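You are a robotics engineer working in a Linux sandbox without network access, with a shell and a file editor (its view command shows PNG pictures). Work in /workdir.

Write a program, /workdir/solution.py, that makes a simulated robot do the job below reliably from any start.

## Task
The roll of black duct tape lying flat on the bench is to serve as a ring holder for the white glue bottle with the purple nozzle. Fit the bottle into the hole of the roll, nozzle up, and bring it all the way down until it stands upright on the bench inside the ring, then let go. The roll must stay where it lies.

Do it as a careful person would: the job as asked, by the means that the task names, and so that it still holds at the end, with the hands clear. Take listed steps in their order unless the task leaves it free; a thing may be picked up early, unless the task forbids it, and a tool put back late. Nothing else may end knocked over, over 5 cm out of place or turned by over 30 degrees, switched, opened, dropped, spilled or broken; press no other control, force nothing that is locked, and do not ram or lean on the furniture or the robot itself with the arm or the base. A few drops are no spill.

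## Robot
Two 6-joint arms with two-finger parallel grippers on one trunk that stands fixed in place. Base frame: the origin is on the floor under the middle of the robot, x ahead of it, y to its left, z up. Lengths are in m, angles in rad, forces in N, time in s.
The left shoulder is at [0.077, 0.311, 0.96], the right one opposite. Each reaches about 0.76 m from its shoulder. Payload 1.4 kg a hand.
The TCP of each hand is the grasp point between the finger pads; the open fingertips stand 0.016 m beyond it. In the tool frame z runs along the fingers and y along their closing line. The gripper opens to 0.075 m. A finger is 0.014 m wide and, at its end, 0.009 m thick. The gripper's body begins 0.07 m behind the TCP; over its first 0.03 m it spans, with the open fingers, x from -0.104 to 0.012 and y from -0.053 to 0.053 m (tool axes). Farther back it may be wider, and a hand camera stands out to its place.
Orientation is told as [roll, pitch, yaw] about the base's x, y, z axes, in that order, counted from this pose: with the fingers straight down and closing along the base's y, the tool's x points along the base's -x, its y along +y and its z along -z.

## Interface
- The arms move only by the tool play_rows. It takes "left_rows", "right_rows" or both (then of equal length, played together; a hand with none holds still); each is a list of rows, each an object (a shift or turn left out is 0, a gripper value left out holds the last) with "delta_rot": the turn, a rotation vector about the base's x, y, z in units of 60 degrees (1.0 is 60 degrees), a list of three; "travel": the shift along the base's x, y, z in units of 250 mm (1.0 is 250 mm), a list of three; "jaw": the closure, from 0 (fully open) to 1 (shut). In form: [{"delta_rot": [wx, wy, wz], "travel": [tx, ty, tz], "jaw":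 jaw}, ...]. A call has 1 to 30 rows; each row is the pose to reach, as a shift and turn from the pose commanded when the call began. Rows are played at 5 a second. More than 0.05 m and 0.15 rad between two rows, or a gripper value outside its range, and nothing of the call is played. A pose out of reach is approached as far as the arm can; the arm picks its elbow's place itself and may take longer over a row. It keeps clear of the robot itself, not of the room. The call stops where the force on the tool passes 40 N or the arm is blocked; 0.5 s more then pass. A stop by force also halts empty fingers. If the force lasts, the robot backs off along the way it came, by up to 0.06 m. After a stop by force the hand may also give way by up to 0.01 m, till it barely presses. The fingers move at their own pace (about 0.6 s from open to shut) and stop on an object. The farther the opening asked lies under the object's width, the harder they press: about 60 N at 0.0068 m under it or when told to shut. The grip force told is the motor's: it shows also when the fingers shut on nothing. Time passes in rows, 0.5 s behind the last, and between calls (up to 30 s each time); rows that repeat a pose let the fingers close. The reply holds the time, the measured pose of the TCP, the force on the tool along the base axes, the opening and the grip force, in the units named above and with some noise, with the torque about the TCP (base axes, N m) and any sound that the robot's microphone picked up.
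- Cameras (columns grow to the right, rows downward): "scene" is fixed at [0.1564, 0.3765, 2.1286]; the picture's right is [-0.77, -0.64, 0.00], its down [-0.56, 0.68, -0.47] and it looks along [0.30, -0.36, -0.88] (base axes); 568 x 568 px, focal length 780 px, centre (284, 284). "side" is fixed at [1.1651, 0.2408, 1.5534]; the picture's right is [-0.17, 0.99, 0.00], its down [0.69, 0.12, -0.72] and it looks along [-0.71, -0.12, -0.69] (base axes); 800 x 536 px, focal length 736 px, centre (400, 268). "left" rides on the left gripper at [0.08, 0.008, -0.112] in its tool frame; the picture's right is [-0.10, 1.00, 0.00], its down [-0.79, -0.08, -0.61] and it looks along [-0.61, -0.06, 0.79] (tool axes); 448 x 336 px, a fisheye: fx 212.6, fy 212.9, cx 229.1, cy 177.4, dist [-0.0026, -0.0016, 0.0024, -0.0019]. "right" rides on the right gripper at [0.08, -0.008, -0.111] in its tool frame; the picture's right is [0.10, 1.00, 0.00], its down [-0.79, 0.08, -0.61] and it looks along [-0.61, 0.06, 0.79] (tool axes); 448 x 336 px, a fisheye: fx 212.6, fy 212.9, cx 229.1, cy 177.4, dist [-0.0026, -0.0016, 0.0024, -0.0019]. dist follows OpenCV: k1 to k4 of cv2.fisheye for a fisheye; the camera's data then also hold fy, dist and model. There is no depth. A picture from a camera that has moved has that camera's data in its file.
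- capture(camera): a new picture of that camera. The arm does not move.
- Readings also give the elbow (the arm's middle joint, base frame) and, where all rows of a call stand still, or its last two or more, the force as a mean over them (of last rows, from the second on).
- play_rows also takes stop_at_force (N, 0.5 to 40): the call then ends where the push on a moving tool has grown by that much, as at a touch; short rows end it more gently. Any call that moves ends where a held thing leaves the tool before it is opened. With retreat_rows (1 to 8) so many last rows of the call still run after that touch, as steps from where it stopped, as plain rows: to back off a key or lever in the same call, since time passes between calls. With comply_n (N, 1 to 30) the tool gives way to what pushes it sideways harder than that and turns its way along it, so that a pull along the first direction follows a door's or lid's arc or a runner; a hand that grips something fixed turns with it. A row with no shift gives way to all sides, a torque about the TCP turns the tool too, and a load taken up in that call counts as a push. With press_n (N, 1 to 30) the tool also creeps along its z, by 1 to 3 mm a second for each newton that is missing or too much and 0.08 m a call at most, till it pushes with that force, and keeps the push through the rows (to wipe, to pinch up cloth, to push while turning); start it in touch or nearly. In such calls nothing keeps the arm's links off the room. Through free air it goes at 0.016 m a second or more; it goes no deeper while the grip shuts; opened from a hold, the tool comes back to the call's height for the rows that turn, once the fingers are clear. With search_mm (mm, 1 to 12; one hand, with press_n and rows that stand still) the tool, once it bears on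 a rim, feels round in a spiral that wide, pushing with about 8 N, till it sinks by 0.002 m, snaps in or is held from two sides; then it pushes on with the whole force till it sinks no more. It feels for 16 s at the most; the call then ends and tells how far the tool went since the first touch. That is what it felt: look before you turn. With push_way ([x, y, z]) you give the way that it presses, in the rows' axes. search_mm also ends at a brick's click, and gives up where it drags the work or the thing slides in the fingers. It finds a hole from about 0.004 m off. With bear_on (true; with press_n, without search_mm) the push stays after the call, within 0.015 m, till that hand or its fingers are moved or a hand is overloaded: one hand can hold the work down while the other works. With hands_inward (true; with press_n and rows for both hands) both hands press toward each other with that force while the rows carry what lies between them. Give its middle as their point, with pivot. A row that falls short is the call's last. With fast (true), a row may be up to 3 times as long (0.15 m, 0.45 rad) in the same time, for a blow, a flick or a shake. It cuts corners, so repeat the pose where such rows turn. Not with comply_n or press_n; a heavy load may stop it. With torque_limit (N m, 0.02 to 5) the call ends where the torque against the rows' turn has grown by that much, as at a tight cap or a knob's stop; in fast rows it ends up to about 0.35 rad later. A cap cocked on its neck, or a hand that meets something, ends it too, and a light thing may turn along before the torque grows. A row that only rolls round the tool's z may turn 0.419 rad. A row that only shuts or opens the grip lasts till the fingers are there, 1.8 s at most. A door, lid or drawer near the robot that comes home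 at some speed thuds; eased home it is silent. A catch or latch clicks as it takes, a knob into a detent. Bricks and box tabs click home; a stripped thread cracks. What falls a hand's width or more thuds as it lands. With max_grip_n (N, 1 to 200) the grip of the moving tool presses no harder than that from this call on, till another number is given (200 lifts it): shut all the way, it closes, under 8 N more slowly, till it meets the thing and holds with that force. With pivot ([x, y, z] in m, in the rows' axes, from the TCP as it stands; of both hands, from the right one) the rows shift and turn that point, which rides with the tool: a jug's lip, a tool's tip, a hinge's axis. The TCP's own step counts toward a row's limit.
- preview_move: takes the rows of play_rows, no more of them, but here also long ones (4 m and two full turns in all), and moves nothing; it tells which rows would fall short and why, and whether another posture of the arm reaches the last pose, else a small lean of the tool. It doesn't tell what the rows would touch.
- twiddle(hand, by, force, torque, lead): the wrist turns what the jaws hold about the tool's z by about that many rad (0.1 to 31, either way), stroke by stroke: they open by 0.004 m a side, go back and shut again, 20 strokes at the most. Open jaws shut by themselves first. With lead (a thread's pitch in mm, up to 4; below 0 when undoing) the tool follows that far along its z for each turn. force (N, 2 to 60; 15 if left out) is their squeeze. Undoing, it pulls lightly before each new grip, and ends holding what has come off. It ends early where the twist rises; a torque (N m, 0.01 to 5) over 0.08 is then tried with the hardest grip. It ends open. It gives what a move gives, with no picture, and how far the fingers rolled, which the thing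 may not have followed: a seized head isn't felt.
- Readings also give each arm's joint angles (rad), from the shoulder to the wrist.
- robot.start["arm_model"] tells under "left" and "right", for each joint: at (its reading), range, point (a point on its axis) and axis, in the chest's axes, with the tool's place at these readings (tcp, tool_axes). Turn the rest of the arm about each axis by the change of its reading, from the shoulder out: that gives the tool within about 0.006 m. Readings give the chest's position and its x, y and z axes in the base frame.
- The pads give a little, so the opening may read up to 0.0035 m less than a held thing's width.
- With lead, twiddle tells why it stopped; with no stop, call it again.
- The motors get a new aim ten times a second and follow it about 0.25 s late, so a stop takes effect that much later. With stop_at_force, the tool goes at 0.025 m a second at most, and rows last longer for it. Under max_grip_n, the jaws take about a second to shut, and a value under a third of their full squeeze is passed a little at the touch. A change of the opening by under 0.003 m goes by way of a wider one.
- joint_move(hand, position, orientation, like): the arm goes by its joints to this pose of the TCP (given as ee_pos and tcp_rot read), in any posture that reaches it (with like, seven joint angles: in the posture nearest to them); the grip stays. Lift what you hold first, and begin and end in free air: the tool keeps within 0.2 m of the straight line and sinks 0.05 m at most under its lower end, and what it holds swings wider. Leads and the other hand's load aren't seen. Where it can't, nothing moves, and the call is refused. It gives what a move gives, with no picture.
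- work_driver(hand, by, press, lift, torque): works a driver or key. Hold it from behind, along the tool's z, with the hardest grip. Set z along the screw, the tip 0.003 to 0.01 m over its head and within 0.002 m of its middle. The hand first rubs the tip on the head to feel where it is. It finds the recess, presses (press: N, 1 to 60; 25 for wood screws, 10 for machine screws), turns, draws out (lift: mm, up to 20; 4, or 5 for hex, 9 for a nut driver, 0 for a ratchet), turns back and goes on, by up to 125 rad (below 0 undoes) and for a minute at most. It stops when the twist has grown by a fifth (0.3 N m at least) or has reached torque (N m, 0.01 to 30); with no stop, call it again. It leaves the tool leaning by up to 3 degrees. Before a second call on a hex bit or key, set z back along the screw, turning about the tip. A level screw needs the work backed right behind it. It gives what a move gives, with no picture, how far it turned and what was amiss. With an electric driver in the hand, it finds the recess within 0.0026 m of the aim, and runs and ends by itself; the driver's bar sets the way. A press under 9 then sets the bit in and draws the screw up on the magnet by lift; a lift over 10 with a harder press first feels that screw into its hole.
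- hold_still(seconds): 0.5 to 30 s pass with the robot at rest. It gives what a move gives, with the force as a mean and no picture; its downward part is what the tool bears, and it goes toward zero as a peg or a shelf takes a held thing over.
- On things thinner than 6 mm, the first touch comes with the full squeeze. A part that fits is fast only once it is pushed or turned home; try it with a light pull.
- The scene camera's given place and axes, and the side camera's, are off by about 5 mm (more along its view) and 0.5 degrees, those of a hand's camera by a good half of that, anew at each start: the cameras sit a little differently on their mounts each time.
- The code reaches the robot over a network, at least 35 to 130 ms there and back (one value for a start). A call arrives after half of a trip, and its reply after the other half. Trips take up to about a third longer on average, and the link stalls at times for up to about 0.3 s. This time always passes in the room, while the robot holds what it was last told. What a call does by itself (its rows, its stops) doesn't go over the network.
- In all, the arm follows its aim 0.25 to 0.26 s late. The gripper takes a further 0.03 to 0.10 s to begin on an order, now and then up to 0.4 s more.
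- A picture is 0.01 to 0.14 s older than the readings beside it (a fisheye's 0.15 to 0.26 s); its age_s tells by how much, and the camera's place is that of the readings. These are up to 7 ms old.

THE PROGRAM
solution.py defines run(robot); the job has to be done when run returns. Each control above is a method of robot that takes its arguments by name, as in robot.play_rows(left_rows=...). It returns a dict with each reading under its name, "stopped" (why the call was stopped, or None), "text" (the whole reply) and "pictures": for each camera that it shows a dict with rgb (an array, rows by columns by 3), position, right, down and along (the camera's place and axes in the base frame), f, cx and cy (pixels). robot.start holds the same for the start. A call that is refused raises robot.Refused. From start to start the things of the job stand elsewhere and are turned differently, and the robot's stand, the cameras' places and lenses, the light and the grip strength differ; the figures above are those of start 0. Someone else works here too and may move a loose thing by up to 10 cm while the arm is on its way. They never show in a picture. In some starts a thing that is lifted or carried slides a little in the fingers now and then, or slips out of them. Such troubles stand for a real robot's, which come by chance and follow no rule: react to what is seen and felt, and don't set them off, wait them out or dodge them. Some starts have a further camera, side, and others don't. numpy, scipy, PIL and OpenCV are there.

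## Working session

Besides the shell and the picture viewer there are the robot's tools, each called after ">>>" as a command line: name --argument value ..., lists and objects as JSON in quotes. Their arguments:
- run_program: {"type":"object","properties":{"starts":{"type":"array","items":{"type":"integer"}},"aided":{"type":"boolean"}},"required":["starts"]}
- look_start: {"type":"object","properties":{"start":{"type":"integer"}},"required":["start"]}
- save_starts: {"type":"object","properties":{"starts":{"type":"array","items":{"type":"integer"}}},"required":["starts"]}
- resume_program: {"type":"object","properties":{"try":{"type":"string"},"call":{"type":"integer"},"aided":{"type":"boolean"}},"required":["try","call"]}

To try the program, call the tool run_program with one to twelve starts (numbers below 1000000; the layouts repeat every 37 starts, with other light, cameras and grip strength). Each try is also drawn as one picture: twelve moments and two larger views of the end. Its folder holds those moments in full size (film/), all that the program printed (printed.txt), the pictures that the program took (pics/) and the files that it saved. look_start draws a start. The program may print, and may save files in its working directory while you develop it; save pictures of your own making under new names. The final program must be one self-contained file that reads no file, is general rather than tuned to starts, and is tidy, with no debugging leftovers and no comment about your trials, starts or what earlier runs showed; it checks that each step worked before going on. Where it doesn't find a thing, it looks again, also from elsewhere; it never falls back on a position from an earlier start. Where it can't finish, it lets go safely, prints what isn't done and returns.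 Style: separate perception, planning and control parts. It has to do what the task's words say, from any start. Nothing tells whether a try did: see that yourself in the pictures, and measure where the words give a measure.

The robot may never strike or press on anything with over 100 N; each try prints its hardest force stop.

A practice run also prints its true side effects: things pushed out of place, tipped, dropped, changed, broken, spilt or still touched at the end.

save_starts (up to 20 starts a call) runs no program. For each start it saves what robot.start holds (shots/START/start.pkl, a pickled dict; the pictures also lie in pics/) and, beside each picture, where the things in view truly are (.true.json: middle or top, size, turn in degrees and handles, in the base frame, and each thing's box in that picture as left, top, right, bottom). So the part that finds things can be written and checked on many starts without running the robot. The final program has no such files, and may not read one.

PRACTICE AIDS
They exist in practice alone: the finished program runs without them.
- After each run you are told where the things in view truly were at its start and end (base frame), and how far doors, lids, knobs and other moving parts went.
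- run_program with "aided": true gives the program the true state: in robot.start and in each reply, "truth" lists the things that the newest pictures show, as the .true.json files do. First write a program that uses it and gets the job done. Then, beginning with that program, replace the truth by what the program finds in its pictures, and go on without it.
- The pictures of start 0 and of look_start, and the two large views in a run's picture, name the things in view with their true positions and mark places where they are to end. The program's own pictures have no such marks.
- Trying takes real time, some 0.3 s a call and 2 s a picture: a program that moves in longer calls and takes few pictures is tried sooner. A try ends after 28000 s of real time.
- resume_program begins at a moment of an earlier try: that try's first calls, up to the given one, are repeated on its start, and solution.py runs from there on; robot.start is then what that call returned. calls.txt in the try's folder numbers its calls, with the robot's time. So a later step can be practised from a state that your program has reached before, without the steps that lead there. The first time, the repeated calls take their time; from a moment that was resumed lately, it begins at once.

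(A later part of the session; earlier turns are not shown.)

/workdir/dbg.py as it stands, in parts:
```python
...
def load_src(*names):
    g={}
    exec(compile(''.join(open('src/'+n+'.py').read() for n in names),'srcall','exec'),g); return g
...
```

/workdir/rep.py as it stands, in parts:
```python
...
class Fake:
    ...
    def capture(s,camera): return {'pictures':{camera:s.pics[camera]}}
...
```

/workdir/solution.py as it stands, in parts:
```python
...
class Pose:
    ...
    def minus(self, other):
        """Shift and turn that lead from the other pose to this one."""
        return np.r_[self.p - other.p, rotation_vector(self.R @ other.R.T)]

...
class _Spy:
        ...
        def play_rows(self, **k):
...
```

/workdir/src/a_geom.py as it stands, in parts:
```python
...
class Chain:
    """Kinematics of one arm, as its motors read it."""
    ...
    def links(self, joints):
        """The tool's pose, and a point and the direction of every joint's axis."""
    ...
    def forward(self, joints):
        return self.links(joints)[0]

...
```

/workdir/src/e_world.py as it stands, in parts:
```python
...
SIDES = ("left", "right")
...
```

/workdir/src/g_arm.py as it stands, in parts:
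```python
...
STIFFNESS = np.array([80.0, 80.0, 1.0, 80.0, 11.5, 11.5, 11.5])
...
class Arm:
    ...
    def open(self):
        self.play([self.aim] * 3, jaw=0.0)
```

```bash
cd /workdir && cut -c1-170 runs/021_start83/trace.txt | awk '$1>140' | head -70; python - <<'EOF'
import pickle,numpy as np
np.set_printoptions(precision=3,suppress=True)
P,S=pickle.load(open('/workdir/runs/021_start83/plays.pkl','rb'))
last=None
for i,p in enumerate(P):
    b,r=p['tr']
    if r and last is not None and np.linalg.norm(np.array(r['centre'])-last)>0.0015:
        for q in P[i-3:i+2]: print(round(q['t'],1),q['side'],'hand',q['hand'],'bottle',q['tr'][0]['centre'],'roll',q['tr'][1]['centre'],q['tr'][1]['yaw'],'F',q['F'])
        print()
    if r: last=np.array(r['centre'])
EOF
```

```text
 140.2 look12 0.45/212 0.65/107 0.41/104 0.56/200 off [ -1.2 253.4   9.2] err [-0.6  7.1  0.6] yaw -1 tilt 1.6/1  l:d0.49 2.1mm 1.5 r:d0.10 0.2mm 0.1
 146.3 look13 0.42/207 0.53/102 0.52/103 0.56/200 off [  0.7 175.1  10.6] err [-0.   5.8 -0.9] yaw -2 tilt 0.3/1  l:d0.50 3.5mm 0.5 r:d0.10 0.4mm 0.2
 152.4 look14 0.42/215 0.47/209 0.64/77 0.55/204 off [  1.9 100.9  14.9] err [-0.7  1.7 -0.7] yaw -2 tilt 2.4/2  l:d0.49 3.9mm 2.0 r:d0.10 0.1mm 0.1
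 152.4 set_down 
 156.7    true [0.683, -0.013, 0.888] -158.0 1 [0.683, -0.109, 0.825] op [0.0289, 0.0748]
 156.7 look15 0.41/212 0.67/96 0.64/72 0.54/200 off [ 0.9 96.1  0.2] err [-0.3  0.9 -0.3] yaw -1 tilt 0.9/1  l:d0.33 2.1mm 0.4 r:d0.10 0.1mm 0.0
 156.7 release 
 162.4    true [0.685, -0.014, 0.887] -158.0 0 [0.683, -0.109, 0.825] op [0.0751, 0.0748]
 162.4 look16 0.57/168 0.65/110 0.54/104 0.53/198 off [ 0.9 95.9  0.7] err [-0.9  1.2  1.2] yaw -2 tilt 0.3/0  l:d0.44 4.3mm 1.1 r:d0.10 0.1mm 0.0
 162.4 do_transfer right h0.084 dip25 25>17
 166.2 pick_up 
 168.7 follow_moves False [('b', np.float64(1.3)), ('r', np.float64(0.6))]
 168.7 look17 0.52/131 0.58/85 0.47/178 0.48/222 off [ 2.4 96.2 -0.3] err [0.5 1.1 0.2] yaw -0 tilt 0.1/0  l:d1.00 10.3mm 1.7 r:d1.00 3.8mm 4.1
 177.8 look18 0.50/120 0.53/59 0.48/269 0.71/162 off [ 2.8 95.6  0.1] err [0.9 0.6 0.6] yaw -1 tilt 0.1/0  l:d0.10 0.1mm 0.1 r:d0.52 1.9mm 1.4
 181.1 look19 0.47/71 0.57/78 0.48/255 0.69/99 off [ 3.4 95.   0. ] err [ 1.5 -0.1  0.5] yaw -1 tilt 0.1/0  l:d0.10 0.2mm 0.1 r:d0.34 2.0mm 0.5
 186.3 look20 0.53/78 0.59/76 0.47/250 0.66/90 off [ 4.  96.5 10.4] err [ 2.   1.  -0.1] yaw -0 tilt 1.2/1  l:d0.10 0.2mm 0.1 r:d0.30 1.4mm 0.6
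 186.3    true [0.684, -0.012, 0.898] -157.0 1 [0.683, -0.109, 0.825] op [0.0751, 0.0409]
 189.8 look21 0.55/74 0.59/67 0.50/246 0.60/100 off [ 4.7 91.9 14. ] err [ 1.6  0.  -0.5] yaw -1 tilt 0.1/1  l:d0.10 0.1mm 0.1 r:d0.21 2.4mm 0.5
 189.8 insert 
 193.1 look22 0.61/70 0.58/85 0.47/245 0.36/162 off [-0.5 93.6 59. ] err [1.2 0.3 0.4] yaw -0 tilt 1.8/1  l:d0.10 0.2mm 0.1 r:d0.24 2.5mm 1.5
 196.7 look23 0.56/73 0.06/77 0.50/249 0.05/204 off [-0.5  1.5 60.6] err [  4.4 -39.5  -2.9] yaw -0 tilt 0.7/1  l:d0.10 0.6mm 0.3 r:d0.39 1.8mm 0.9
 196.7  ! insert the roll does not show where it was expected
 196.7  ! do_transfer the roll does not show where it was expected
 196.7 let_go 
 196.7 put_down_safely 
 196.7 look24 0.58/77 0.06/77 0.50/245 0.04/190 off [-0.5  1.9 61. ] err [  5.1 -39.8  -2.5] yaw -0 tilt 0.5/1  l:d0.10 0.7mm 0.5 r:d0.39 2.1mm 0.8
 196.7 follow_moves True [('r', np.float64(41.6))]
 196.7 look25 0.57/76 0.58/62 0.50/245 0.38/177 off [-4.4 41.7 63.6] err [-0.3 -0.1  0.1] yaw 0 tilt 0.8/1  l:d0.10 0.2mm 0.2 r:d0.39 4.1mm 1.0
 231.5 look26 0.56/72 0.66/72 0.43/281 0.25/32 off [  3.5 138.2  70.6] err [ 4.5 -1.2  7. ] yaw -2 tilt 2.0/1  l:d0.10 0.3mm 0.3 r:d0.40 4.6mm 2.9
 231.5 set_down 
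 255.2    true [0.687, -0.01, 0.888] -164.0 1 [0.689, -0.148, 0.825] op [0.0751, 0.0406]
 255.2    true [0.687, -0.01, 0.888] -164.0 1 [0.689, -0.148, 0.825] op [0.0751, 0.0406]
 255.2 release 
 259.6    true [0.685, -0.011, 0.887] -164.0 0 [0.689, -0.148, 0.825] op [0.0751, 0.0746]
 266.3 find_things 
 266.3    true [0.685, -0.011, 0.887] -164.0 0 [0.689, -0.148, 0.825] op [0.0751, 0.0746]
 266.3 do_transfer right h0.084 dip20 15>13
 273.7 pick_up 
 277.1 follow_moves False [('b', np.float64(0.3)), ('r', np.float64(0.1))]
 277.1 look27 0.54/110 0.66/75 0.49/135 0.30/176 off [ -2.7 139.8  -0. ] err [1.3 2.7 0.5] yaw 1 tilt 0.0/0  l:d1.00 12.3mm 1.5 r:d1.00 21.0mm 5.8
 286.8 look28 0.54/94 0.51/29 0.43/266 0.61/110 off [ -2.5 138.7   0.2] err [1.4 1.9 0.7] yaw -0 tilt 0.2/0  l:d0.10 0.3mm 0.3 r:d0.57 8.3mm 2.7
 290.2 look29 0.53/73 0.54/68 0.45/274 0.66/56 off [ -2.  137.6  -0. ] err [1.9 0.8 0.5] yaw -1 tilt 0.2/0  l:d0.10 0.2mm 0.1 r:d0.33 3.3mm 0.4
 295.8 look30 0.62/81 0.61/67 0.42/274 0.65/72 off [ -2.4 138.8  11.1] err [ 2.2  1.1 -1.4] yaw -2 tilt 0.9/0  l:d0.10 0.1mm 0.1 r:d0.30 2.1mm 1.0
 295.8    true [0.685, -0.009, 0.9] -163.0 0 [0.689, -0.148, 0.825] op [0.0751, 0.0408]
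 300.6 look31 0.50/85 0.63/55 0.45/282 0.61/101 off [-5.  99.8  7.6] err [0.1 0.  0.1] yaw -1 tilt 0.9/1  l:d0.10 0.1mm 0.1 r:d0.24 2.5mm 0.7
 300.6 insert 
 303.9 look32 0.54/67 0.64/70 0.43/282 0.27/104 off [-2.2 99.5 67.1] err [0.1 1.1 0.6] yaw -2 tilt 0.9/1  l:d0.10 0.2mm 0.1 r:d0.28 1.1mm 0.8
 307.5 look33 0.30/94 0.61/67 0.45/282 0.53/120 off [-2.   1.  63.2] err [-1.1 -0.1 -0.3] yaw -2 tilt 0.7/1  l:d0.10 0.2mm 0.1 r:d0.40 2.1mm 1.0
 310.6 look34 0.26/64 0.61/63 0.48/226 0.57/148 off [-2.5 -0.2 32.6] err [-2.   0.  -0.9] yaw -2 tilt 0.3/1  l:d0.10 0.1mm 0.1 r:d0.20 0.9mm 0.2
 310.6 set_down 
 315.3    true [0.691, -0.147, 0.888] -165.0 0 [0.689, -0.148, 0.825] op [0.0751, 0.0407]
 315.3 look35 0.23/44 0.59/62 0.42/159 0.47/124 off [ 0.3  0.3 -0.5] err [-1.1 -0.7 -1. ] yaw -3 tilt 0.4/0  l:d0.10 0.3mm 0.1 r:d0.36 2.6mm 0.4
 315.3 release 
 320.9    true [0.691, -0.148, 0.887] -165.0 0 [0.689, -0.148, 0.825] op [0.0751, 0.075]
 320.9 look36 0.35/80 0.59/62 0.39/152 0.70/125 off [-0.3  0.3  0.3] err [-0.9  0.2  0.8] yaw -2 tilt 0.9/0  l:d0.10 0.1mm 0.1 r:d0.44 4.6mm 0.9
188.4 right hand [ 0.689 -0.015  0.895] bottle [0.687, -0.016, 0.901] roll [0.683, -0.109, 0.825] -52.0 F [0.0, -0.3, -3.2]
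189.8 right hand [ 0.689 -0.017  0.896] bottle [0.686, -0.017, 0.902] roll [0.683, -0.109, 0.825] -52.0 F [-7.8, -3.4, -2.9]
193.1 right hand [ 0.689 -0.016  0.941] bottle [0.684, -0.016, 0.946] roll [0.683, -0.109, 0.825] -52.0 F [0.8, 0.2, -3.6]
196.7 right hand [ 0.684 -0.111  0.941] bottle [0.683, -0.107, 0.95] roll [0.689, -0.148, 0.825] -45.0 F [8.4, 1.6, -1.9]
228.5 right hand [ 0.686 -0.11   0.949] bottle [0.685, -0.107, 0.956] roll [0.689, -0.148, 0.825] -45.0 F [-0.6, 0.0, -2.5]
```

View /workdir/runs/021_start83/film.png

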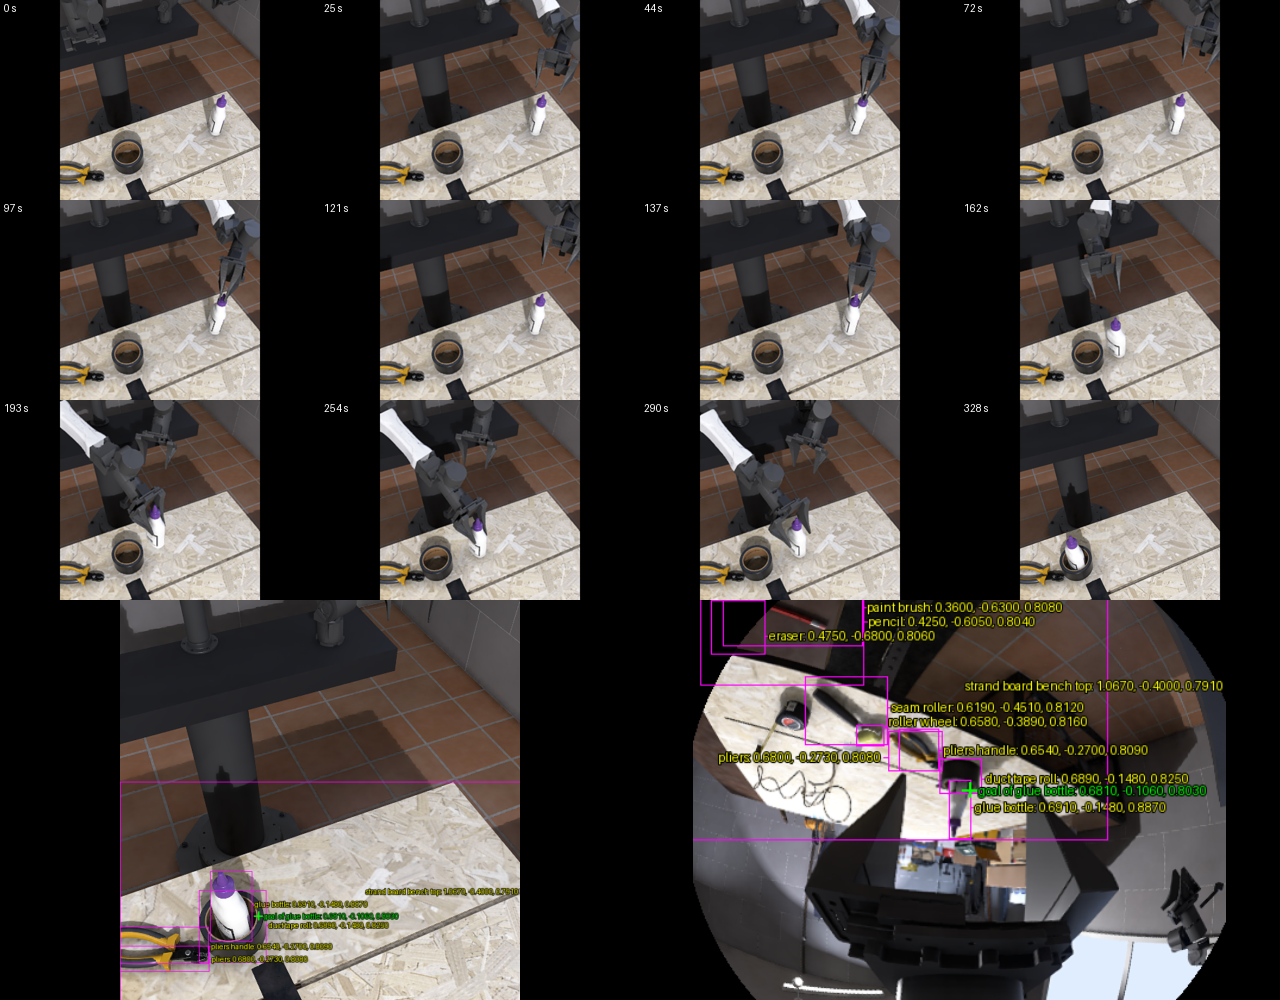

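```bash
cd /workdir && awk '$1>=120 || NR<3' runs/021_start83/calls.txt | cut -c1-150 | grep -n -E ' (18[0-9]|19[0-9])\.' | head -20; sed -n 1,4p runs/021_start83/calls.txt | cut -c1-200; python - <<'EOF'
from dbg import *
globals().update(load_src('a_geom','b_shapes','c_fit','d_find','e_world','f_plan','g_arm'))
P,S=pickle.load(open('/workdir/runs/021_start83/plays.pkl','rb'))
C=Chain(S,'right')
def sag(j,load):
    tool,points,axes=C.links(j); return -load*np.cross(axes,tool.p-points)[:,2]/STIFFNESS
for p in P:
    if 186<p['t']<197 or 300<p['t']<308:
        print('t',p['t'],'z0',C.forward(p['j0']).p,'end',C.forward(p['j']).p,'true',p['tr'][0]['centre'])
        print('   j0 ',p['j0']); 
        for a in p['aims']:
            e=a+sag(p['j0'],p['load']); print('    ',e-p['j0'],C.forward(e).p)
        print('   j  ',p['j']-p['j0'])
EOF
```

```text
1 0.1 s capture
2 9.3 s joint_move
3 12.8 s play_rows
4 13.6 s joint_move
t 186.3 z0 [ 0.6967 -0.0092  0.8734] end [ 0.6975 -0.009   0.885 ] true [0.684, -0.012, 0.898]
   j0  [ 0.4419  1.1401  0.      0.8554  0.0589  1.6153 -0.0399]
     [-0.      0.0004  0.      0.003   0.0345 -0.0018  0.0004] [ 0.6912 -0.0114  0.8653]
     [ 0.0001 -0.0208  0.     -0.0155  0.0181  0.0003 -0.0003] [ 0.6984 -0.0084  0.8909]
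     [ 0.0002 -0.0244  0.     -0.0204  0.0264  0.0006 -0.0005] [ 0.6983 -0.0084  0.8939]
     [ 0.0004 -0.0279  0.     -0.0256  0.0349  0.0009 -0.0008] [ 0.6982 -0.0084  0.8969]
     [ 0.0005 -0.0312  0.     -0.031   0.0434  0.0011 -0.0011] [ 0.6981 -0.0084  0.9   ]
     [ 0.0005 -0.0312  0.     -0.031   0.0434  0.0011 -0.0011] [ 0.6981 -0.0084  0.9   ]
     [ 0.0005 -0.0142  0.     -0.02    0.0334  0.0011 -0.0011] [ 0.6966 -0.0091  0.8854]
   j   [ 0.0005 -0.0089  0.     -0.0275  0.0344  0.0032  0.0008]
t 188.4 z0 [ 0.6975 -0.009   0.885 ] end [ 0.6995 -0.0122  0.8882] true [0.687, -0.016, 0.901]
   j0  [ 0.4424  1.1312  0.      0.8279  0.0932  1.6186 -0.039 ]
     [ 0.0089 -0.0002  0.     -0.0169  0.0189  0.0364  0.0262] [ 0.697  -0.0077  0.8891]
     [ 0.0135  0.0199  0.     -0.0253  0.0268  0.0665  0.0479] [ 0.6961 -0.0091  0.8779]
     [ 0.0135  0.0199  0.     -0.0253  0.0268  0.0665  0.0479] [ 0.6961 -0.0091  0.8779]
     [ 0.0095  0.0029  0.     -0.0143  0.0168  0.0615  0.0439] [ 0.6977 -0.0107  0.8865]
   j   [ 0.0065  0.006   0.     -0.0251  0.0216  0.0607  0.0399]
t 189.8 z0 [ 0.6995 -0.0122  0.8882] end [ 0.6992 -0.0145  0.8892] true [0.686, -0.017, 0.902]
   j0  [0.4489 1.1372 0.     0.8028 0.1148 1.6793 0.0008]
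     [ 0.01    0.0195  0.     -0.0162  0.0172  0.0349  0.0277] [ 0.6972 -0.0106  0.8791]
     [ 0.0159  0.0228  0.     -0.0234  0.0262  0.0647  0.0517] [ 0.6965 -0.0107  0.8786]
     [ 0.0159  0.0228  0.     -0.0234  0.0262  0.0647  0.0517] [ 0.6965 -0.0107  0.8786]
     [ 0.0119  0.0058  0.     -0.0124  0.0162  0.0597  0.0477] [ 0.6982 -0.0122  0.8871]
   j   [ 0.0087  0.0035  0.     -0.0154  0.0205  0.0606  0.0449]
t 193.1 z0 [ 0.6992 -0.0145  0.8892] end [ 0.6981 -0.012   0.9352] true [0.684, -0.016, 0.946]
   j0  [0.4576 1.1407 0.     0.7875 0.1353 1.7399 0.0457]
     [ 0.007  -0.0276  0.     -0.0351  0.0445  0.006   0.0057] [ 0.6983 -0.0103  0.9151]
     [ 0.0083 -0.0307  0.     -0.0719  0.0847  0.007   0.0066] [ 0.6979 -0.0096  0.9258]
     [ 0.0096  0.0037  0.     -0.1155  0.1281  0.008   0.0074] [ 0.6965 -0.0095  0.9135]
     [ 0.0108  0.0087  0.     -0.1681  0.1758  0.009   0.0083] [ 0.6964 -0.0087  0.9242]
     [ 0.0121  0.0205  0.     -0.2338  0.2301  0.01    0.0092] [ 0.6963 -0.0079  0.9349]
     [ 0.0121  0.0205  0.     -0.2338  0.2301  0.01    0.0092] [ 0.6963 -0.0079  0.9349]
     [ 0.0081  0.0035  0.     -0.2228  0.2201  0.005   0.0052] [ 0.6977 -0.0096  0.9435]
   j   [ 0.0043  0.0121  0.     -0.2162  0.2175  0.0024  0.0023]
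t 196.7 z0 [ 0.6981 -0.012   0.9352] end [ 0.695  -0.1057  0.9361] true [0.683, -0.107, 0.95]
   j0  [0.462  1.1528 0.     0.5712 0.3528 1.7423 0.048 ]
     [ 0.0113 -0.0295  0.      0.0179 -0.0333  0.0213 -0.0146] [ 0.6989 -0.0073  0.9541]
     [-0.0177 -0.0937  0.      0.143  -0.0961 -0.0077 -0.0244] [ 0.7    -0.0246  0.9537]
     [-0.0392 -0.1423  0.      0.2366 -0.1426 -0.0271 -0.0343] [ 0.6994 -0.0383  0.9535]
     [-0.0612 -0.1829  0.      0.3139 -0.1806 -0.047  -0.0445] [ 0.6987 -0.052   0.9533]
     [-0.0837 -0.2179  0.      0.3799 -0.2128 -0.0674 -0.0548] [ 0.6981 -0.0656  0.9532]
     [-0.1066 -0.2487  0.      0.4374 -0.2404 -0.0881 -0.0652] [ 0.6975 -0.0793  0.953 ]
     [-0.1299 -0.2762  0.      0.4881 -0.2645 -0.1093 -0.0759] [ 0.6968 -0.093   0.9528]
     [-0.1537 -0.3007  0.      0.5332 -0.2855 -0.1309 -0.0867] [ 0.6962 -0.1066  0.9527]
     [-0.1497 -0.2602  0.      0.5536 -0.3123 -0.1259 -0.0827] [ 0.6948 -0.105   0.9227]
     [-0.1497 -0.2602  0.      0.5536 -0.3123 -0.1259 -0.0827] [ 0.6948 -0.105   0.9227]
     [-0.1497 -0.2772  0.      0.5426 -0.3023 -0.1259 -0.0827] [ 0.6959 -0.1046  0.9366]
   j   [-0.1501 -0.2796  0.      0.5449 -0.2971 -0.1221 -0.0803]
t 300.6 z0 [ 0.6973 -0.0272  0.8911] end [ 0.6965 -0.0486  0.8892] true [0.685, -0.049, 0.895]
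   j0  [ 0.4501  1.0473  0.      1.0313 -0.1017  1.7714  0.0412]
     [-0.0147 -0.0331  0.      0.0427 -0.0284 -0.0114 -0.0053] [ 0.6984 -0.0361  0.8999]
     [-0.0256 -0.0483  0.      0.0727 -0.0458 -0.018  -0.0065] [ 0.6984 -0.0433  0.9002]
     [-0.0366 -0.0627  0.      0.1011 -0.0625 -0.0246 -0.0078] [ 0.6983 -0.0504  0.9005]
     [-0.0366 -0.0627  0.      0.1011 -0.0625 -0.0246 -0.0078] [ 0.6983 -0.0504  0.9005]
     [-0.0326 -0.0457  0.      0.0901 -0.0525 -0.0196 -0.0038] [ 0.6974 -0.0485  0.8921]
   j   [-0.0305 -0.0422  0.      0.0889 -0.0468 -0.0134 -0.0058]
t 303.9 z0 [ 0.6965 -0.0486  0.8892] end [ 0.6985 -0.048   0.9489] true [0.688, -0.05, 0.954]
   j0  [ 0.4196  1.0052  0.      1.1202 -0.1486  1.758   0.0355]
     [ 0.0047 -0.0342  0.     -0.0223  0.0367  0.0076 -0.0044] [ 0.6972 -0.0463  0.9145]
     [ 0.0051 -0.0462  0.     -0.0394  0.064   0.0088 -0.0064] [ 0.6973 -0.0463  0.9246]
     [ 0.0055 -0.057   0.     -0.0586  0.0922  0.0101 -0.0084] [ 0.6975 -0.0462  0.9348]
     [ 0.0059 -0.0666  0.     -0.0801  0.1214  0.0114 -0.0104] [ 0.6976 -0.0462  0.9449]
     [ 0.0063 -0.0747  0.     -0.104   0.1516  0.0127 -0.0123] [ 0.6978 -0.0461  0.955 ]
     [ 0.0068 -0.0814  0.     -0.1305  0.183   0.0139 -0.0143] [ 0.6979 -0.0461  0.9651]
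     [ 0.0068 -0.0814  0.     -0.1305  0.183   0.0139 -0.0143] [ 0.6979 -0.0461  0.9651]
     [ 0.0028 -0.0644  0.     -0.1195  0.173   0.0089 -0.0103] [ 0.6982 -0.0479  0.9507]
   j   [ 0.0015 -0.0598  0.     -0.1241  0.1772  0.0061 -0.0073]
t 307.5 z0 [ 0.6985 -0.048   0.9489] end [ 0.6984 -0.147   0.9437] true [0.687, -0.147, 0.951]
   j0  [0.4211 0.9454 0.     0.9961 0.0287 1.7641 0.0282]
     [-0.0271 -0.0497  0.      0.0704 -0.0407 -0.0256 -0.0134] [ 0.6987 -0.0642  0.9579]
     [-0.0511 -0.0765  0.      0.1214 -0.0682 -0.0475 -0.0241] [ 0.6987 -0.0783  0.9579]
     [-0.0755 -0.1005  0.      0.1669 -0.0928 -0.0699 -0.0348] [ 0.6987 -0.0924  0.9579]
     [-0.1004 -0.1222  0.      0.2076 -0.1149 -0.0927 -0.0456] [ 0.6988 -0.1065  0.9579]
     [-0.1257 -0.1416  0.      0.244  -0.1347 -0.1161 -0.0563] [ 0.6989 -0.1206  0.9579]
     [-0.1514 -0.159   0.      0.2766 -0.1524 -0.1398 -0.0671] [ 0.6989 -0.1347  0.9579]
     [-0.1775 -0.1744  0.      0.3055 -0.1681 -0.1639 -0.078 ] [ 0.699  -0.1488  0.9579]
     [-0.1735 -0.1308  0.      0.3216 -0.1937 -0.1589 -0.074 ] [ 0.6978 -0.147   0.9283]
     [-0.1735 -0.1308  0.      0.3216 -0.1937 -0.1589 -0.074 ] [ 0.6978 -0.147   0.9283]
     [-0.1735 -0.1478  0.      0.3106 -0.1837 -0.1589 -0.074 ] [ 0.6992 -0.1467  0.9419]
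   j   [-0.1725 -0.1531  0.      0.3117 -0.1784 -0.1542 -0.0736]
```

```bash
cd /workdir && awk '$2>185 && $2<200' runs/021_start83/calls.txt | tr '\n' ';'; cat > mk_test.py <<'EOF'
import sys
from dbg import *
globals().update(load_src('a_geom','b_shapes','c_fit','d_find','e_world','f_plan','g_arm'))
P,S=pickle.load(open('/workdir/runs/021_start83/plays.pkl','rb'))
C=Chain(S,'right'); p=[p for p in P if p['t']==196.7][0]
dz=float(sys.argv[1]); sub=int(sys.argv[2])
aims=[p['a0'],*p['aims']]; o=C.forward(p['a0']); rows=[]
for a,b in zip(aims,aims[1:]):
    for j in np.linspace(a,b,(sub if len(rows)<8*sub else 1)+1)[1:]:
        st=C.forward(j).minus(o); st[2]+=dz
        rows.append({"travel": (st[:3] / 0.25).tolist(), "delta_rot": (st[3:] / (np.pi / 3)).tolist()})
open('solution.py','w').write(f'''
def run(robot):
    def show(r):
        print([(t['centre'],t['yaw']) for t in r['truth'] if t['name'] in ('glue bottle','duct tape roll')])
    show(robot.capture(camera='left'))
    r=robot.play_rows(right_rows={rows!r})
    print(r['t'],r['right_ee_pos'],r['stopped'])
    show(robot.capture(camera='left'))
''')
print(len(rows))
EOF
python mk_test.py 0 1
```

```text
97 186.3 s play_rows;98 186.3 s capture;99 186.4 s capture;100 188.4 s play_rows;101 189.8 s play_rows;102 189.8 s capture;103 189.9 s capture;104 193.1 s play_rows;105 193.1 s capture;106 193.2 s capture;107 196.7 s play_rows;108 196.7 s capture;109 196.8 s capture;110 198.2 s capture;111 198.2 s capture;11
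```

>>> resume_program --try "021_start83" --call 106 --aided true

```text
start 83: the program ran to its end; ended at 197 s after 3 calls; force stops 0; side effects: glue is still touched; picture: runs/022_start83/film.png
truly, at the start (base frame, m): glue bottle middle [0.686, 0.209, 0.887], turned 156.0 degrees; strand board bench top middle [1.067, -0.4, 0.791], turned -90.0 degrees; duct tape roll middle [0.683, -0.109, 0.825], turned -52.0 degrees; pliers handle middle [0.654, -0.27, 0.809], turned to 0.0 degrees (shut 0.0, open 28.0)
truly, at the end (base frame, m): glue bottle middle [0.687, -0.104, 0.943], turned -164.0 degrees; strand board bench top middle [1.067, -0.4, 0.791], turned -90.0 degrees; duct tape roll middle [0.683, -0.109, 0.825], turned -52.0 degrees; tape strip middle [0.805, -0.118, 0.8], turned -87.0 degrees; pliers handle middle [0.654, -0.27, 0.809], turned to 0.0 degrees (shut 0.0, open 28.0); pliers middle [0.68, -0.273, 0.808], turned -121.0 degrees; roller wheel middle [0.658, -0.389, 0.816], turned to -0.2 degrees (shut 0.0, open 360.0); tape strip middle [0.799, -0.41, 0.8], turned -86.0 degrees; seam roller middle [0.619, -0.451, 0.812], turned -122.0 degrees; tape release button middle [0.696, -0.532, 0.817], slid to -0.0 (shut 0.0, open 0.003)
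truly, parts that move: pliers handle turns from 0 (shut) to 28 (open) degrees: 0 at the start, 0 to 0 on the way, 0 at the end; roller wheel turns from 0 (shut) to 360 (open) degrees: -0.2 at the start, -0.2 to -0.2 on the way, -0.2 at the end; tape release button slides from 0 (shut) to 3 (open) mm: -0 at the start, -0 to -0 on the way, -0 at the end; measuring tape slides from 0 (shut) to 50 (open) mm: 44 at the start, 44 to 50 on the way, 50 at the end
[([0.688, -0.015, 0.941], -164.0), ([0.683, -0.109, 0.825], -52.0)]
197.2 [0.6944, -0.1047, 0.9324] None
[([0.687, -0.104, 0.943], -164.0), ([0.683, -0.109, 0.825], -52.0)]
```

View /workdir/runs/022_start83/film.png

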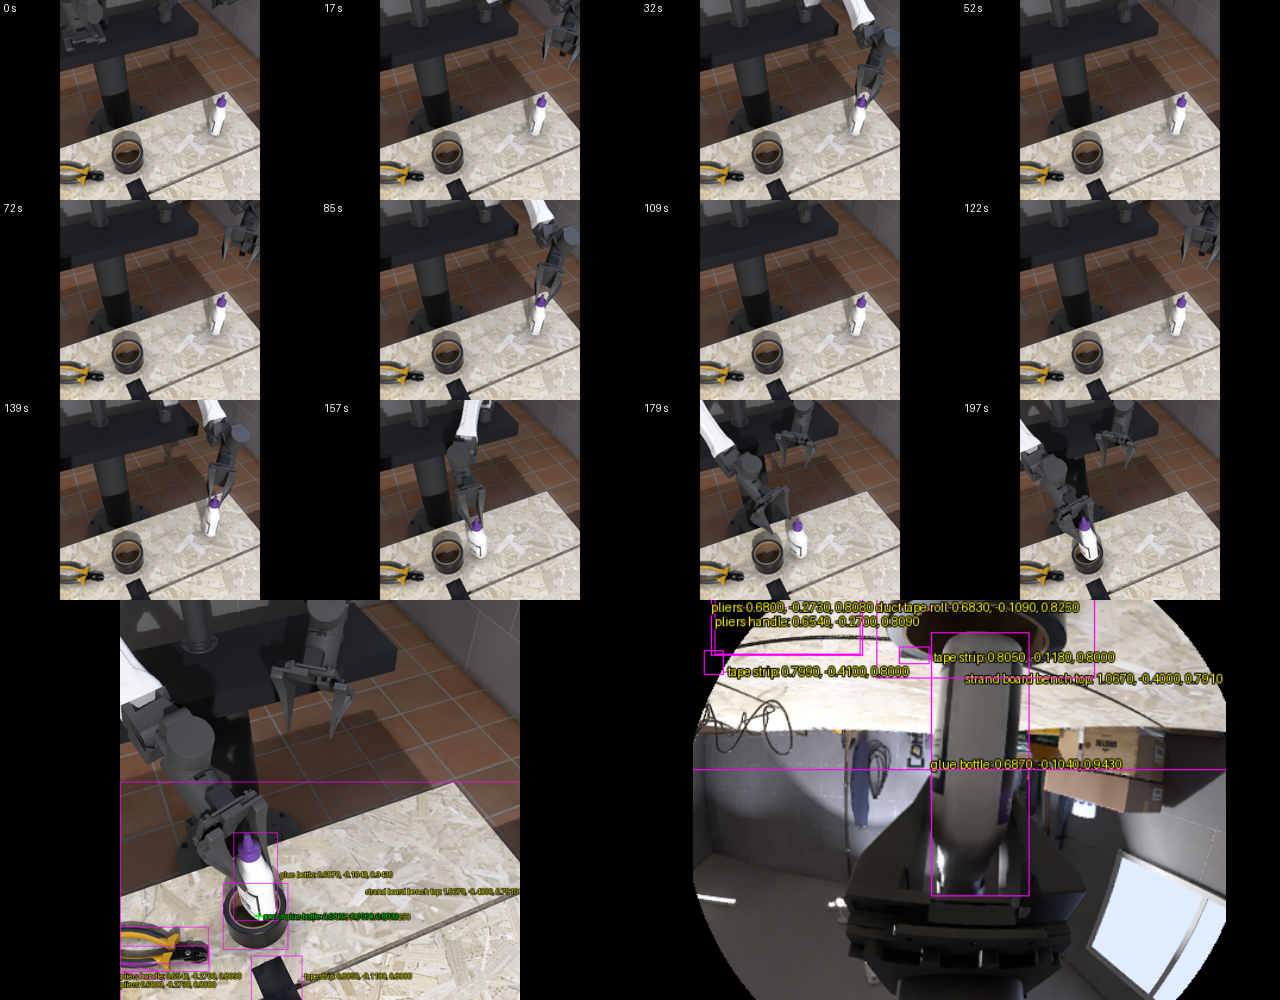

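```bash
cd /workdir && ls runs/022_start83 runs/022_start83/film runs/021_start83; tail -n 8 runs/022_start83/calls.txt
```

```text
runs/021_start83:
calls.txt
film
film.png
looks.pkl
pics
plays.pkl
printed.txt
solution.py
trace.txt

runs/022_start83:
calls.txt
film
film.png
pics
printed.txt
solution.py

runs/022_start83/film:
00_0s.png
01_17s.png
02_32s.png
03_52s.png
04_72s.png
05_85s.png
06_109s.png
07_122s.png
08_139s.png
09_157s.png
10_179s.png
11_197s.png
102 191.2 s capture
103 191.3 s capture
104 194.3 s play_rows
105 194.3 s capture
106 194.4 s capture
107 194.5 s capture
108 197.2 s play_rows
109 197.3 s capture
```

```bash
cd /workdir && python mk_test.py -0.005 1
```

```text
11
```

>>> resume_program --try "021_start83" --call 106 --aided true

```text
start 83: the program ran to its end; ended at 197 s after 3 calls; force stops 0; side effects: glue is still touched; picture: runs/023_start83/film.png
truly, at the start (base frame, m): glue bottle middle [0.686, 0.209, 0.887], turned 156.0 degrees; strand board bench top middle [1.067, -0.4, 0.791], turned -90.0 degrees; duct tape roll middle [0.683, -0.109, 0.825], turned -52.0 degrees; pliers handle middle [0.654, -0.27, 0.809], turned to 0.0 degrees (shut 0.0, open 28.0)
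truly, at the end (base frame, m): glue bottle middle [0.689, -0.106, 0.944], turned -164.0 degrees; strand board bench top middle [1.067, -0.4, 0.791], turned -90.0 degrees; duct tape roll middle [0.687, -0.144, 0.825], turned -46.0 degrees; tape strip middle [0.805, -0.118, 0.8], turned -87.0 degrees; pliers handle middle [0.654, -0.27, 0.809], turned to 0.0 degrees (shut 0.0, open 28.0); pliers middle [0.68, -0.273, 0.808], turned -121.0 degrees; roller wheel middle [0.658, -0.389, 0.816], turned to -0.2 degrees (shut 0.0, open 360.0); tape strip middle [0.799, -0.41, 0.8], turned -86.0 degrees; seam roller middle [0.619, -0.451, 0.812], turned -122.0 degrees; tape release button middle [0.696, -0.532, 0.817], slid to -0.0 (shut 0.0, open 0.003)
truly, parts that move: pliers handle turns from 0 (shut) to 28 (open) degrees: 0 at the start, 0 to 0 on the way, 0 at the end; roller wheel turns from 0 (shut) to 360 (open) degrees: -0.2 at the start, -0.2 to -0.2 on the way, -0.2 at the end; tape release button slides from 0 (shut) to 3 (open) mm: -0 at the start, -0 to -0 on the way, -0 at the end
[([0.688, -0.015, 0.941], -164.0), ([0.683, -0.109, 0.825], -52.0)]
197.2 [0.696, -0.1052, 0.9329] None
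[([0.689, -0.105, 0.944], -164.0), ([0.687, -0.144, 0.825], -46.0)]
```

```bash
cd /workdir && python mk_test.py 0.006 1
```

```text
11
```

>>> resume_program --try "021_start83" --call 106 --aided true

```text
start 83: the program ran to its end; ended at 197 s after 3 calls; force stops 0; side effects: glue is still touched; picture: runs/024_start83/film.png
truly, at the start (base frame, m): glue bottle middle [0.686, 0.209, 0.887], turned 156.0 degrees; strand board bench top middle [1.067, -0.4, 0.791], turned -90.0 degrees; duct tape roll middle [0.683, -0.109, 0.825], turned -52.0 degrees; pliers handle middle [0.654, -0.27, 0.809], turned to 0.0 degrees (shut 0.0, open 28.0)
truly, at the end (base frame, m): glue bottle middle [0.687, -0.105, 0.945], turned -163.0 degrees; strand board bench top middle [1.067, -0.4, 0.791], turned -90.0 degrees; duct tape roll middle [0.683, -0.109, 0.825], turned -52.0 degrees; tape strip middle [0.805, -0.118, 0.8], turned -87.0 degrees; pliers handle middle [0.654, -0.27, 0.809], turned to 0.0 degrees (shut 0.0, open 28.0); pliers middle [0.68, -0.273, 0.808], turned -121.0 degrees; roller wheel middle [0.658, -0.389, 0.816], turned to -0.2 degrees (shut 0.0, open 360.0); tape strip middle [0.799, -0.41, 0.8], turned -86.0 degrees; seam roller middle [0.619, -0.451, 0.812], turned -122.0 degrees; tape release button middle [0.696, -0.532, 0.817], slid to -0.0 (shut 0.0, open 0.003)
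truly, parts that move: pliers handle turns from 0 (shut) to 28 (open) degrees: 0 at the start, 0 to 0 on the way, 0 at the end; roller wheel turns from 0 (shut) to 360 (open) degrees: -0.2 at the start, -0.2 to -0.2 on the way, -0.2 at the end; tape release button slides from 0 (shut) to 3 (open) mm: -0 at the start, -0 to -0 on the way, -0 at the end
[([0.688, -0.015, 0.941], -164.0), ([0.683, -0.109, 0.825], -52.0)]
197.3 [0.6947, -0.1034, 0.9403] None
[([0.687, -0.105, 0.945], -163.0), ([0.683, -0.109, 0.825], -52.0)]
```

```bash
cd /workdir && python mk_test.py -0.009 3
```

```text
27
```

>>> resume_program --try "021_start83" --call 106 --aided true

```text
start 83: the program ran to its end; ended at 201 s after 3 calls; force stops 0; side effects: glue is still touched; picture: runs/025_start83/film.png
truly, at the start (base frame, m): glue bottle middle [0.686, 0.209, 0.887], turned 156.0 degrees; strand board bench top middle [1.067, -0.4, 0.791], turned -90.0 degrees; duct tape roll middle [0.683, -0.109, 0.825], turned -52.0 degrees; pliers handle middle [0.654, -0.27, 0.809], turned to 0.0 degrees (shut 0.0, open 28.0)
truly, at the end (base frame, m): glue bottle middle [0.688, -0.103, 0.942], turned -164.0 degrees; strand board bench top middle [1.067, -0.4, 0.791], turned -90.0 degrees; duct tape roll middle [0.683, -0.109, 0.825], turned -52.0 degrees; tape strip middle [0.805, -0.118, 0.8], turned -87.0 degrees; pliers handle middle [0.654, -0.27, 0.809], turned to 0.0 degrees (shut 0.0, open 28.0); pliers middle [0.68, -0.273, 0.808], turned -121.0 degrees; roller wheel middle [0.658, -0.389, 0.816], turned to -0.2 degrees (shut 0.0, open 360.0); tape strip middle [0.799, -0.41, 0.8], turned -86.0 degrees; seam roller middle [0.619, -0.451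, 0.812], turned -122.0 degrees; tape release button middle [0.696, -0.532, 0.817], slid to -0.0 (shut 0.0, open 0.003)
truly, parts that move: pliers handle turns from 0 (shut) to 28 (open) degrees: 0 at the start, 0 to 0 on the way, 0 at the end; roller wheel turns from 0 (shut) to 360 (open) degrees: -0.2 at the start, -0.2 to -0.2 on the way, -0.2 at the end; tape release button slides from 0 (shut) to 3 (open) mm: -0 at the start, -0 to -0 on the way, -0 at the end
[([0.688, -0.015, 0.941], -164.0), ([0.683, -0.109, 0.825], -52.0)]
200.4 [0.6948, -0.1034, 0.9306] None
[([0.688, -0.103, 0.942], -164.0), ([0.683, -0.109, 0.825], -52.0)]
```

```bash
cd /workdir && python mk_test.py -0.014 3
```

```text
27
```

>>> resume_program --try "021_start83" --call 106 --aided true

```text
start 83: the program ran to its end; ended at 201 s after 3 calls; force stops 0; side effects: glue is still touched; picture: runs/026_start83/film.png
truly, at the start (base frame, m): glue bottle middle [0.686, 0.209, 0.887], turned 156.0 degrees; strand board bench top middle [1.067, -0.4, 0.791], turned -90.0 degrees; duct tape roll middle [0.683, -0.109, 0.825], turned -52.0 degrees; pliers handle middle [0.654, -0.27, 0.809], turned to 0.0 degrees (shut 0.0, open 28.0)
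truly, at the end (base frame, m): glue bottle middle [0.688, -0.103, 0.938], turned -164.0 degrees; strand board bench top middle [1.067, -0.4, 0.791], turned -90.0 degrees; duct tape roll middle [0.683, -0.109, 0.825], turned -52.0 degrees; tape strip middle [0.805, -0.118, 0.8], turned -87.0 degrees; pliers handle middle [0.654, -0.27, 0.809], turned to 0.0 degrees (shut 0.0, open 28.0); pliers middle [0.68, -0.273, 0.808], turned -121.0 degrees; roller wheel middle [0.658, -0.389, 0.816], turned to -0.2 degrees (shut 0.0, open 360.0); tape strip middle [0.799, -0.41, 0.8], turned -86.0 degrees; seam roller middle [0.619, -0.451, 0.812], turned -122.0 degrees; tape release button middle [0.696, -0.532, 0.817], slid to -0.0 (shut 0.0, open 0.003)
truly, parts that move: pliers handle turns from 0 (shut) to 28 (open) degrees: 0 at the start, 0 to 0 on the way, 0 at the end; roller wheel turns from 0 (shut) to 360 (open) degrees: -0.2 at the start, -0.2 to -0.2 on the way, -0.2 at the end; tape release button slides from 0 (shut) to 3 (open) mm: -0 at the start, -0 to -0 on the way, -0 at the end
[([0.688, -0.015, 0.941], -164.0), ([0.683, -0.109, 0.825], -52.0)]
200.4 [0.696, -0.1033, 0.9266] None
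[([0.688, -0.103, 0.938], -164.0), ([0.683, -0.109, 0.825], -52.0)]
```

```bash
cd /workdir && cat > t_res.py <<'EOF'
import sys
from dbg import *
globals().update(load_src('a_geom','b_shapes','c_fit','d_find','e_world','f_plan','g_arm'))
R={'raise':[], 'cross':[], 'low':[], 'again':[]}; V=[]
for run in [r for p in sys.argv[1:] for r in sorted(glob.glob('runs/'+p))]:
    try: P,S=pickle.load(open(run+'/plays.pkl','rb'))
    except Exception: continue
    CH={s:Chain(S,s) for s in SIDES}
    for p in P:
        if not p['load'] or p['jaw'] is not None or p['opening']<0.027 or not p['tr'][0] or p['stopped'] or len(p['aims'])<3: continue
        C=CH[p['side']]
        tool,points,axes=C.links(p['j']); sag=-p['load']*np.cross(axes,tool.p-points)[:,2]/STIFFNESS
        d=tool.p-C.forward(p['j0']).p; e=1000*(tool.p-C.forward(p['aims'][-1]+sag).p); z=p['tr'][0]['centre'][2]-0.8873
        if z<0.002: continue
        k='raise' if d[2]>0.03 else 'cross' if z>0.04 and np.hypot(*d[:2])>0.05 else 'again' if z>0.048 else 'low' if z<0.025 else None
        if k: R[k].append(np.r_[e,1000*z])
        if k=='cross': V.append(np.abs(np.diff(p['aims'][1:-3,[1,3,4]],axis=0)).max())
for k,v in R.items():
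    v=np.array(v)
    if len(v): print(k,len(v),'z err',np.percentile(v[:,2],[0,5,50,95,100]).round(1),'xy',np.percentile(np.hypot(v[:,0],v[:,1]),[50,95,100]).round(1),'true foot',np.percentile(v[:,3],[0,5,50,95,100]).round(0))
print('fastest pitch joint per row in crossings',np.percentile(V,[0,25,50,75,95,100]).round(3))
EOF
python t_res.py '01[3-79]*' '021*'
```

```text
raise 61 z err [-11.   -1.6   1.6  12.8  14.3] xy [1.2 2.5 3.4] true foot [55. 64. 69. 72. 80.]
cross 62 z err [-2.1 -1.8  2.1 11.8 15.7] xy [1.2 2.7 4.2] true foot [53. 56. 61. 70. 83.]
low 491 z err [-15.3  -2.7   0.6   5.6  36.1] xy [ 1.1  2.3 13.3] true foot [ 3.  7. 13. 17. 24.]
again 20 z err [-3.  -0.6  2.8 15.  15.4] xy [1.5 2.8 2.8] true foot [56. 59. 62. 69. 72.]
fastest pitch joint per row in crossings [0.013 0.031 0.047 0.075 0.121 0.154]
```

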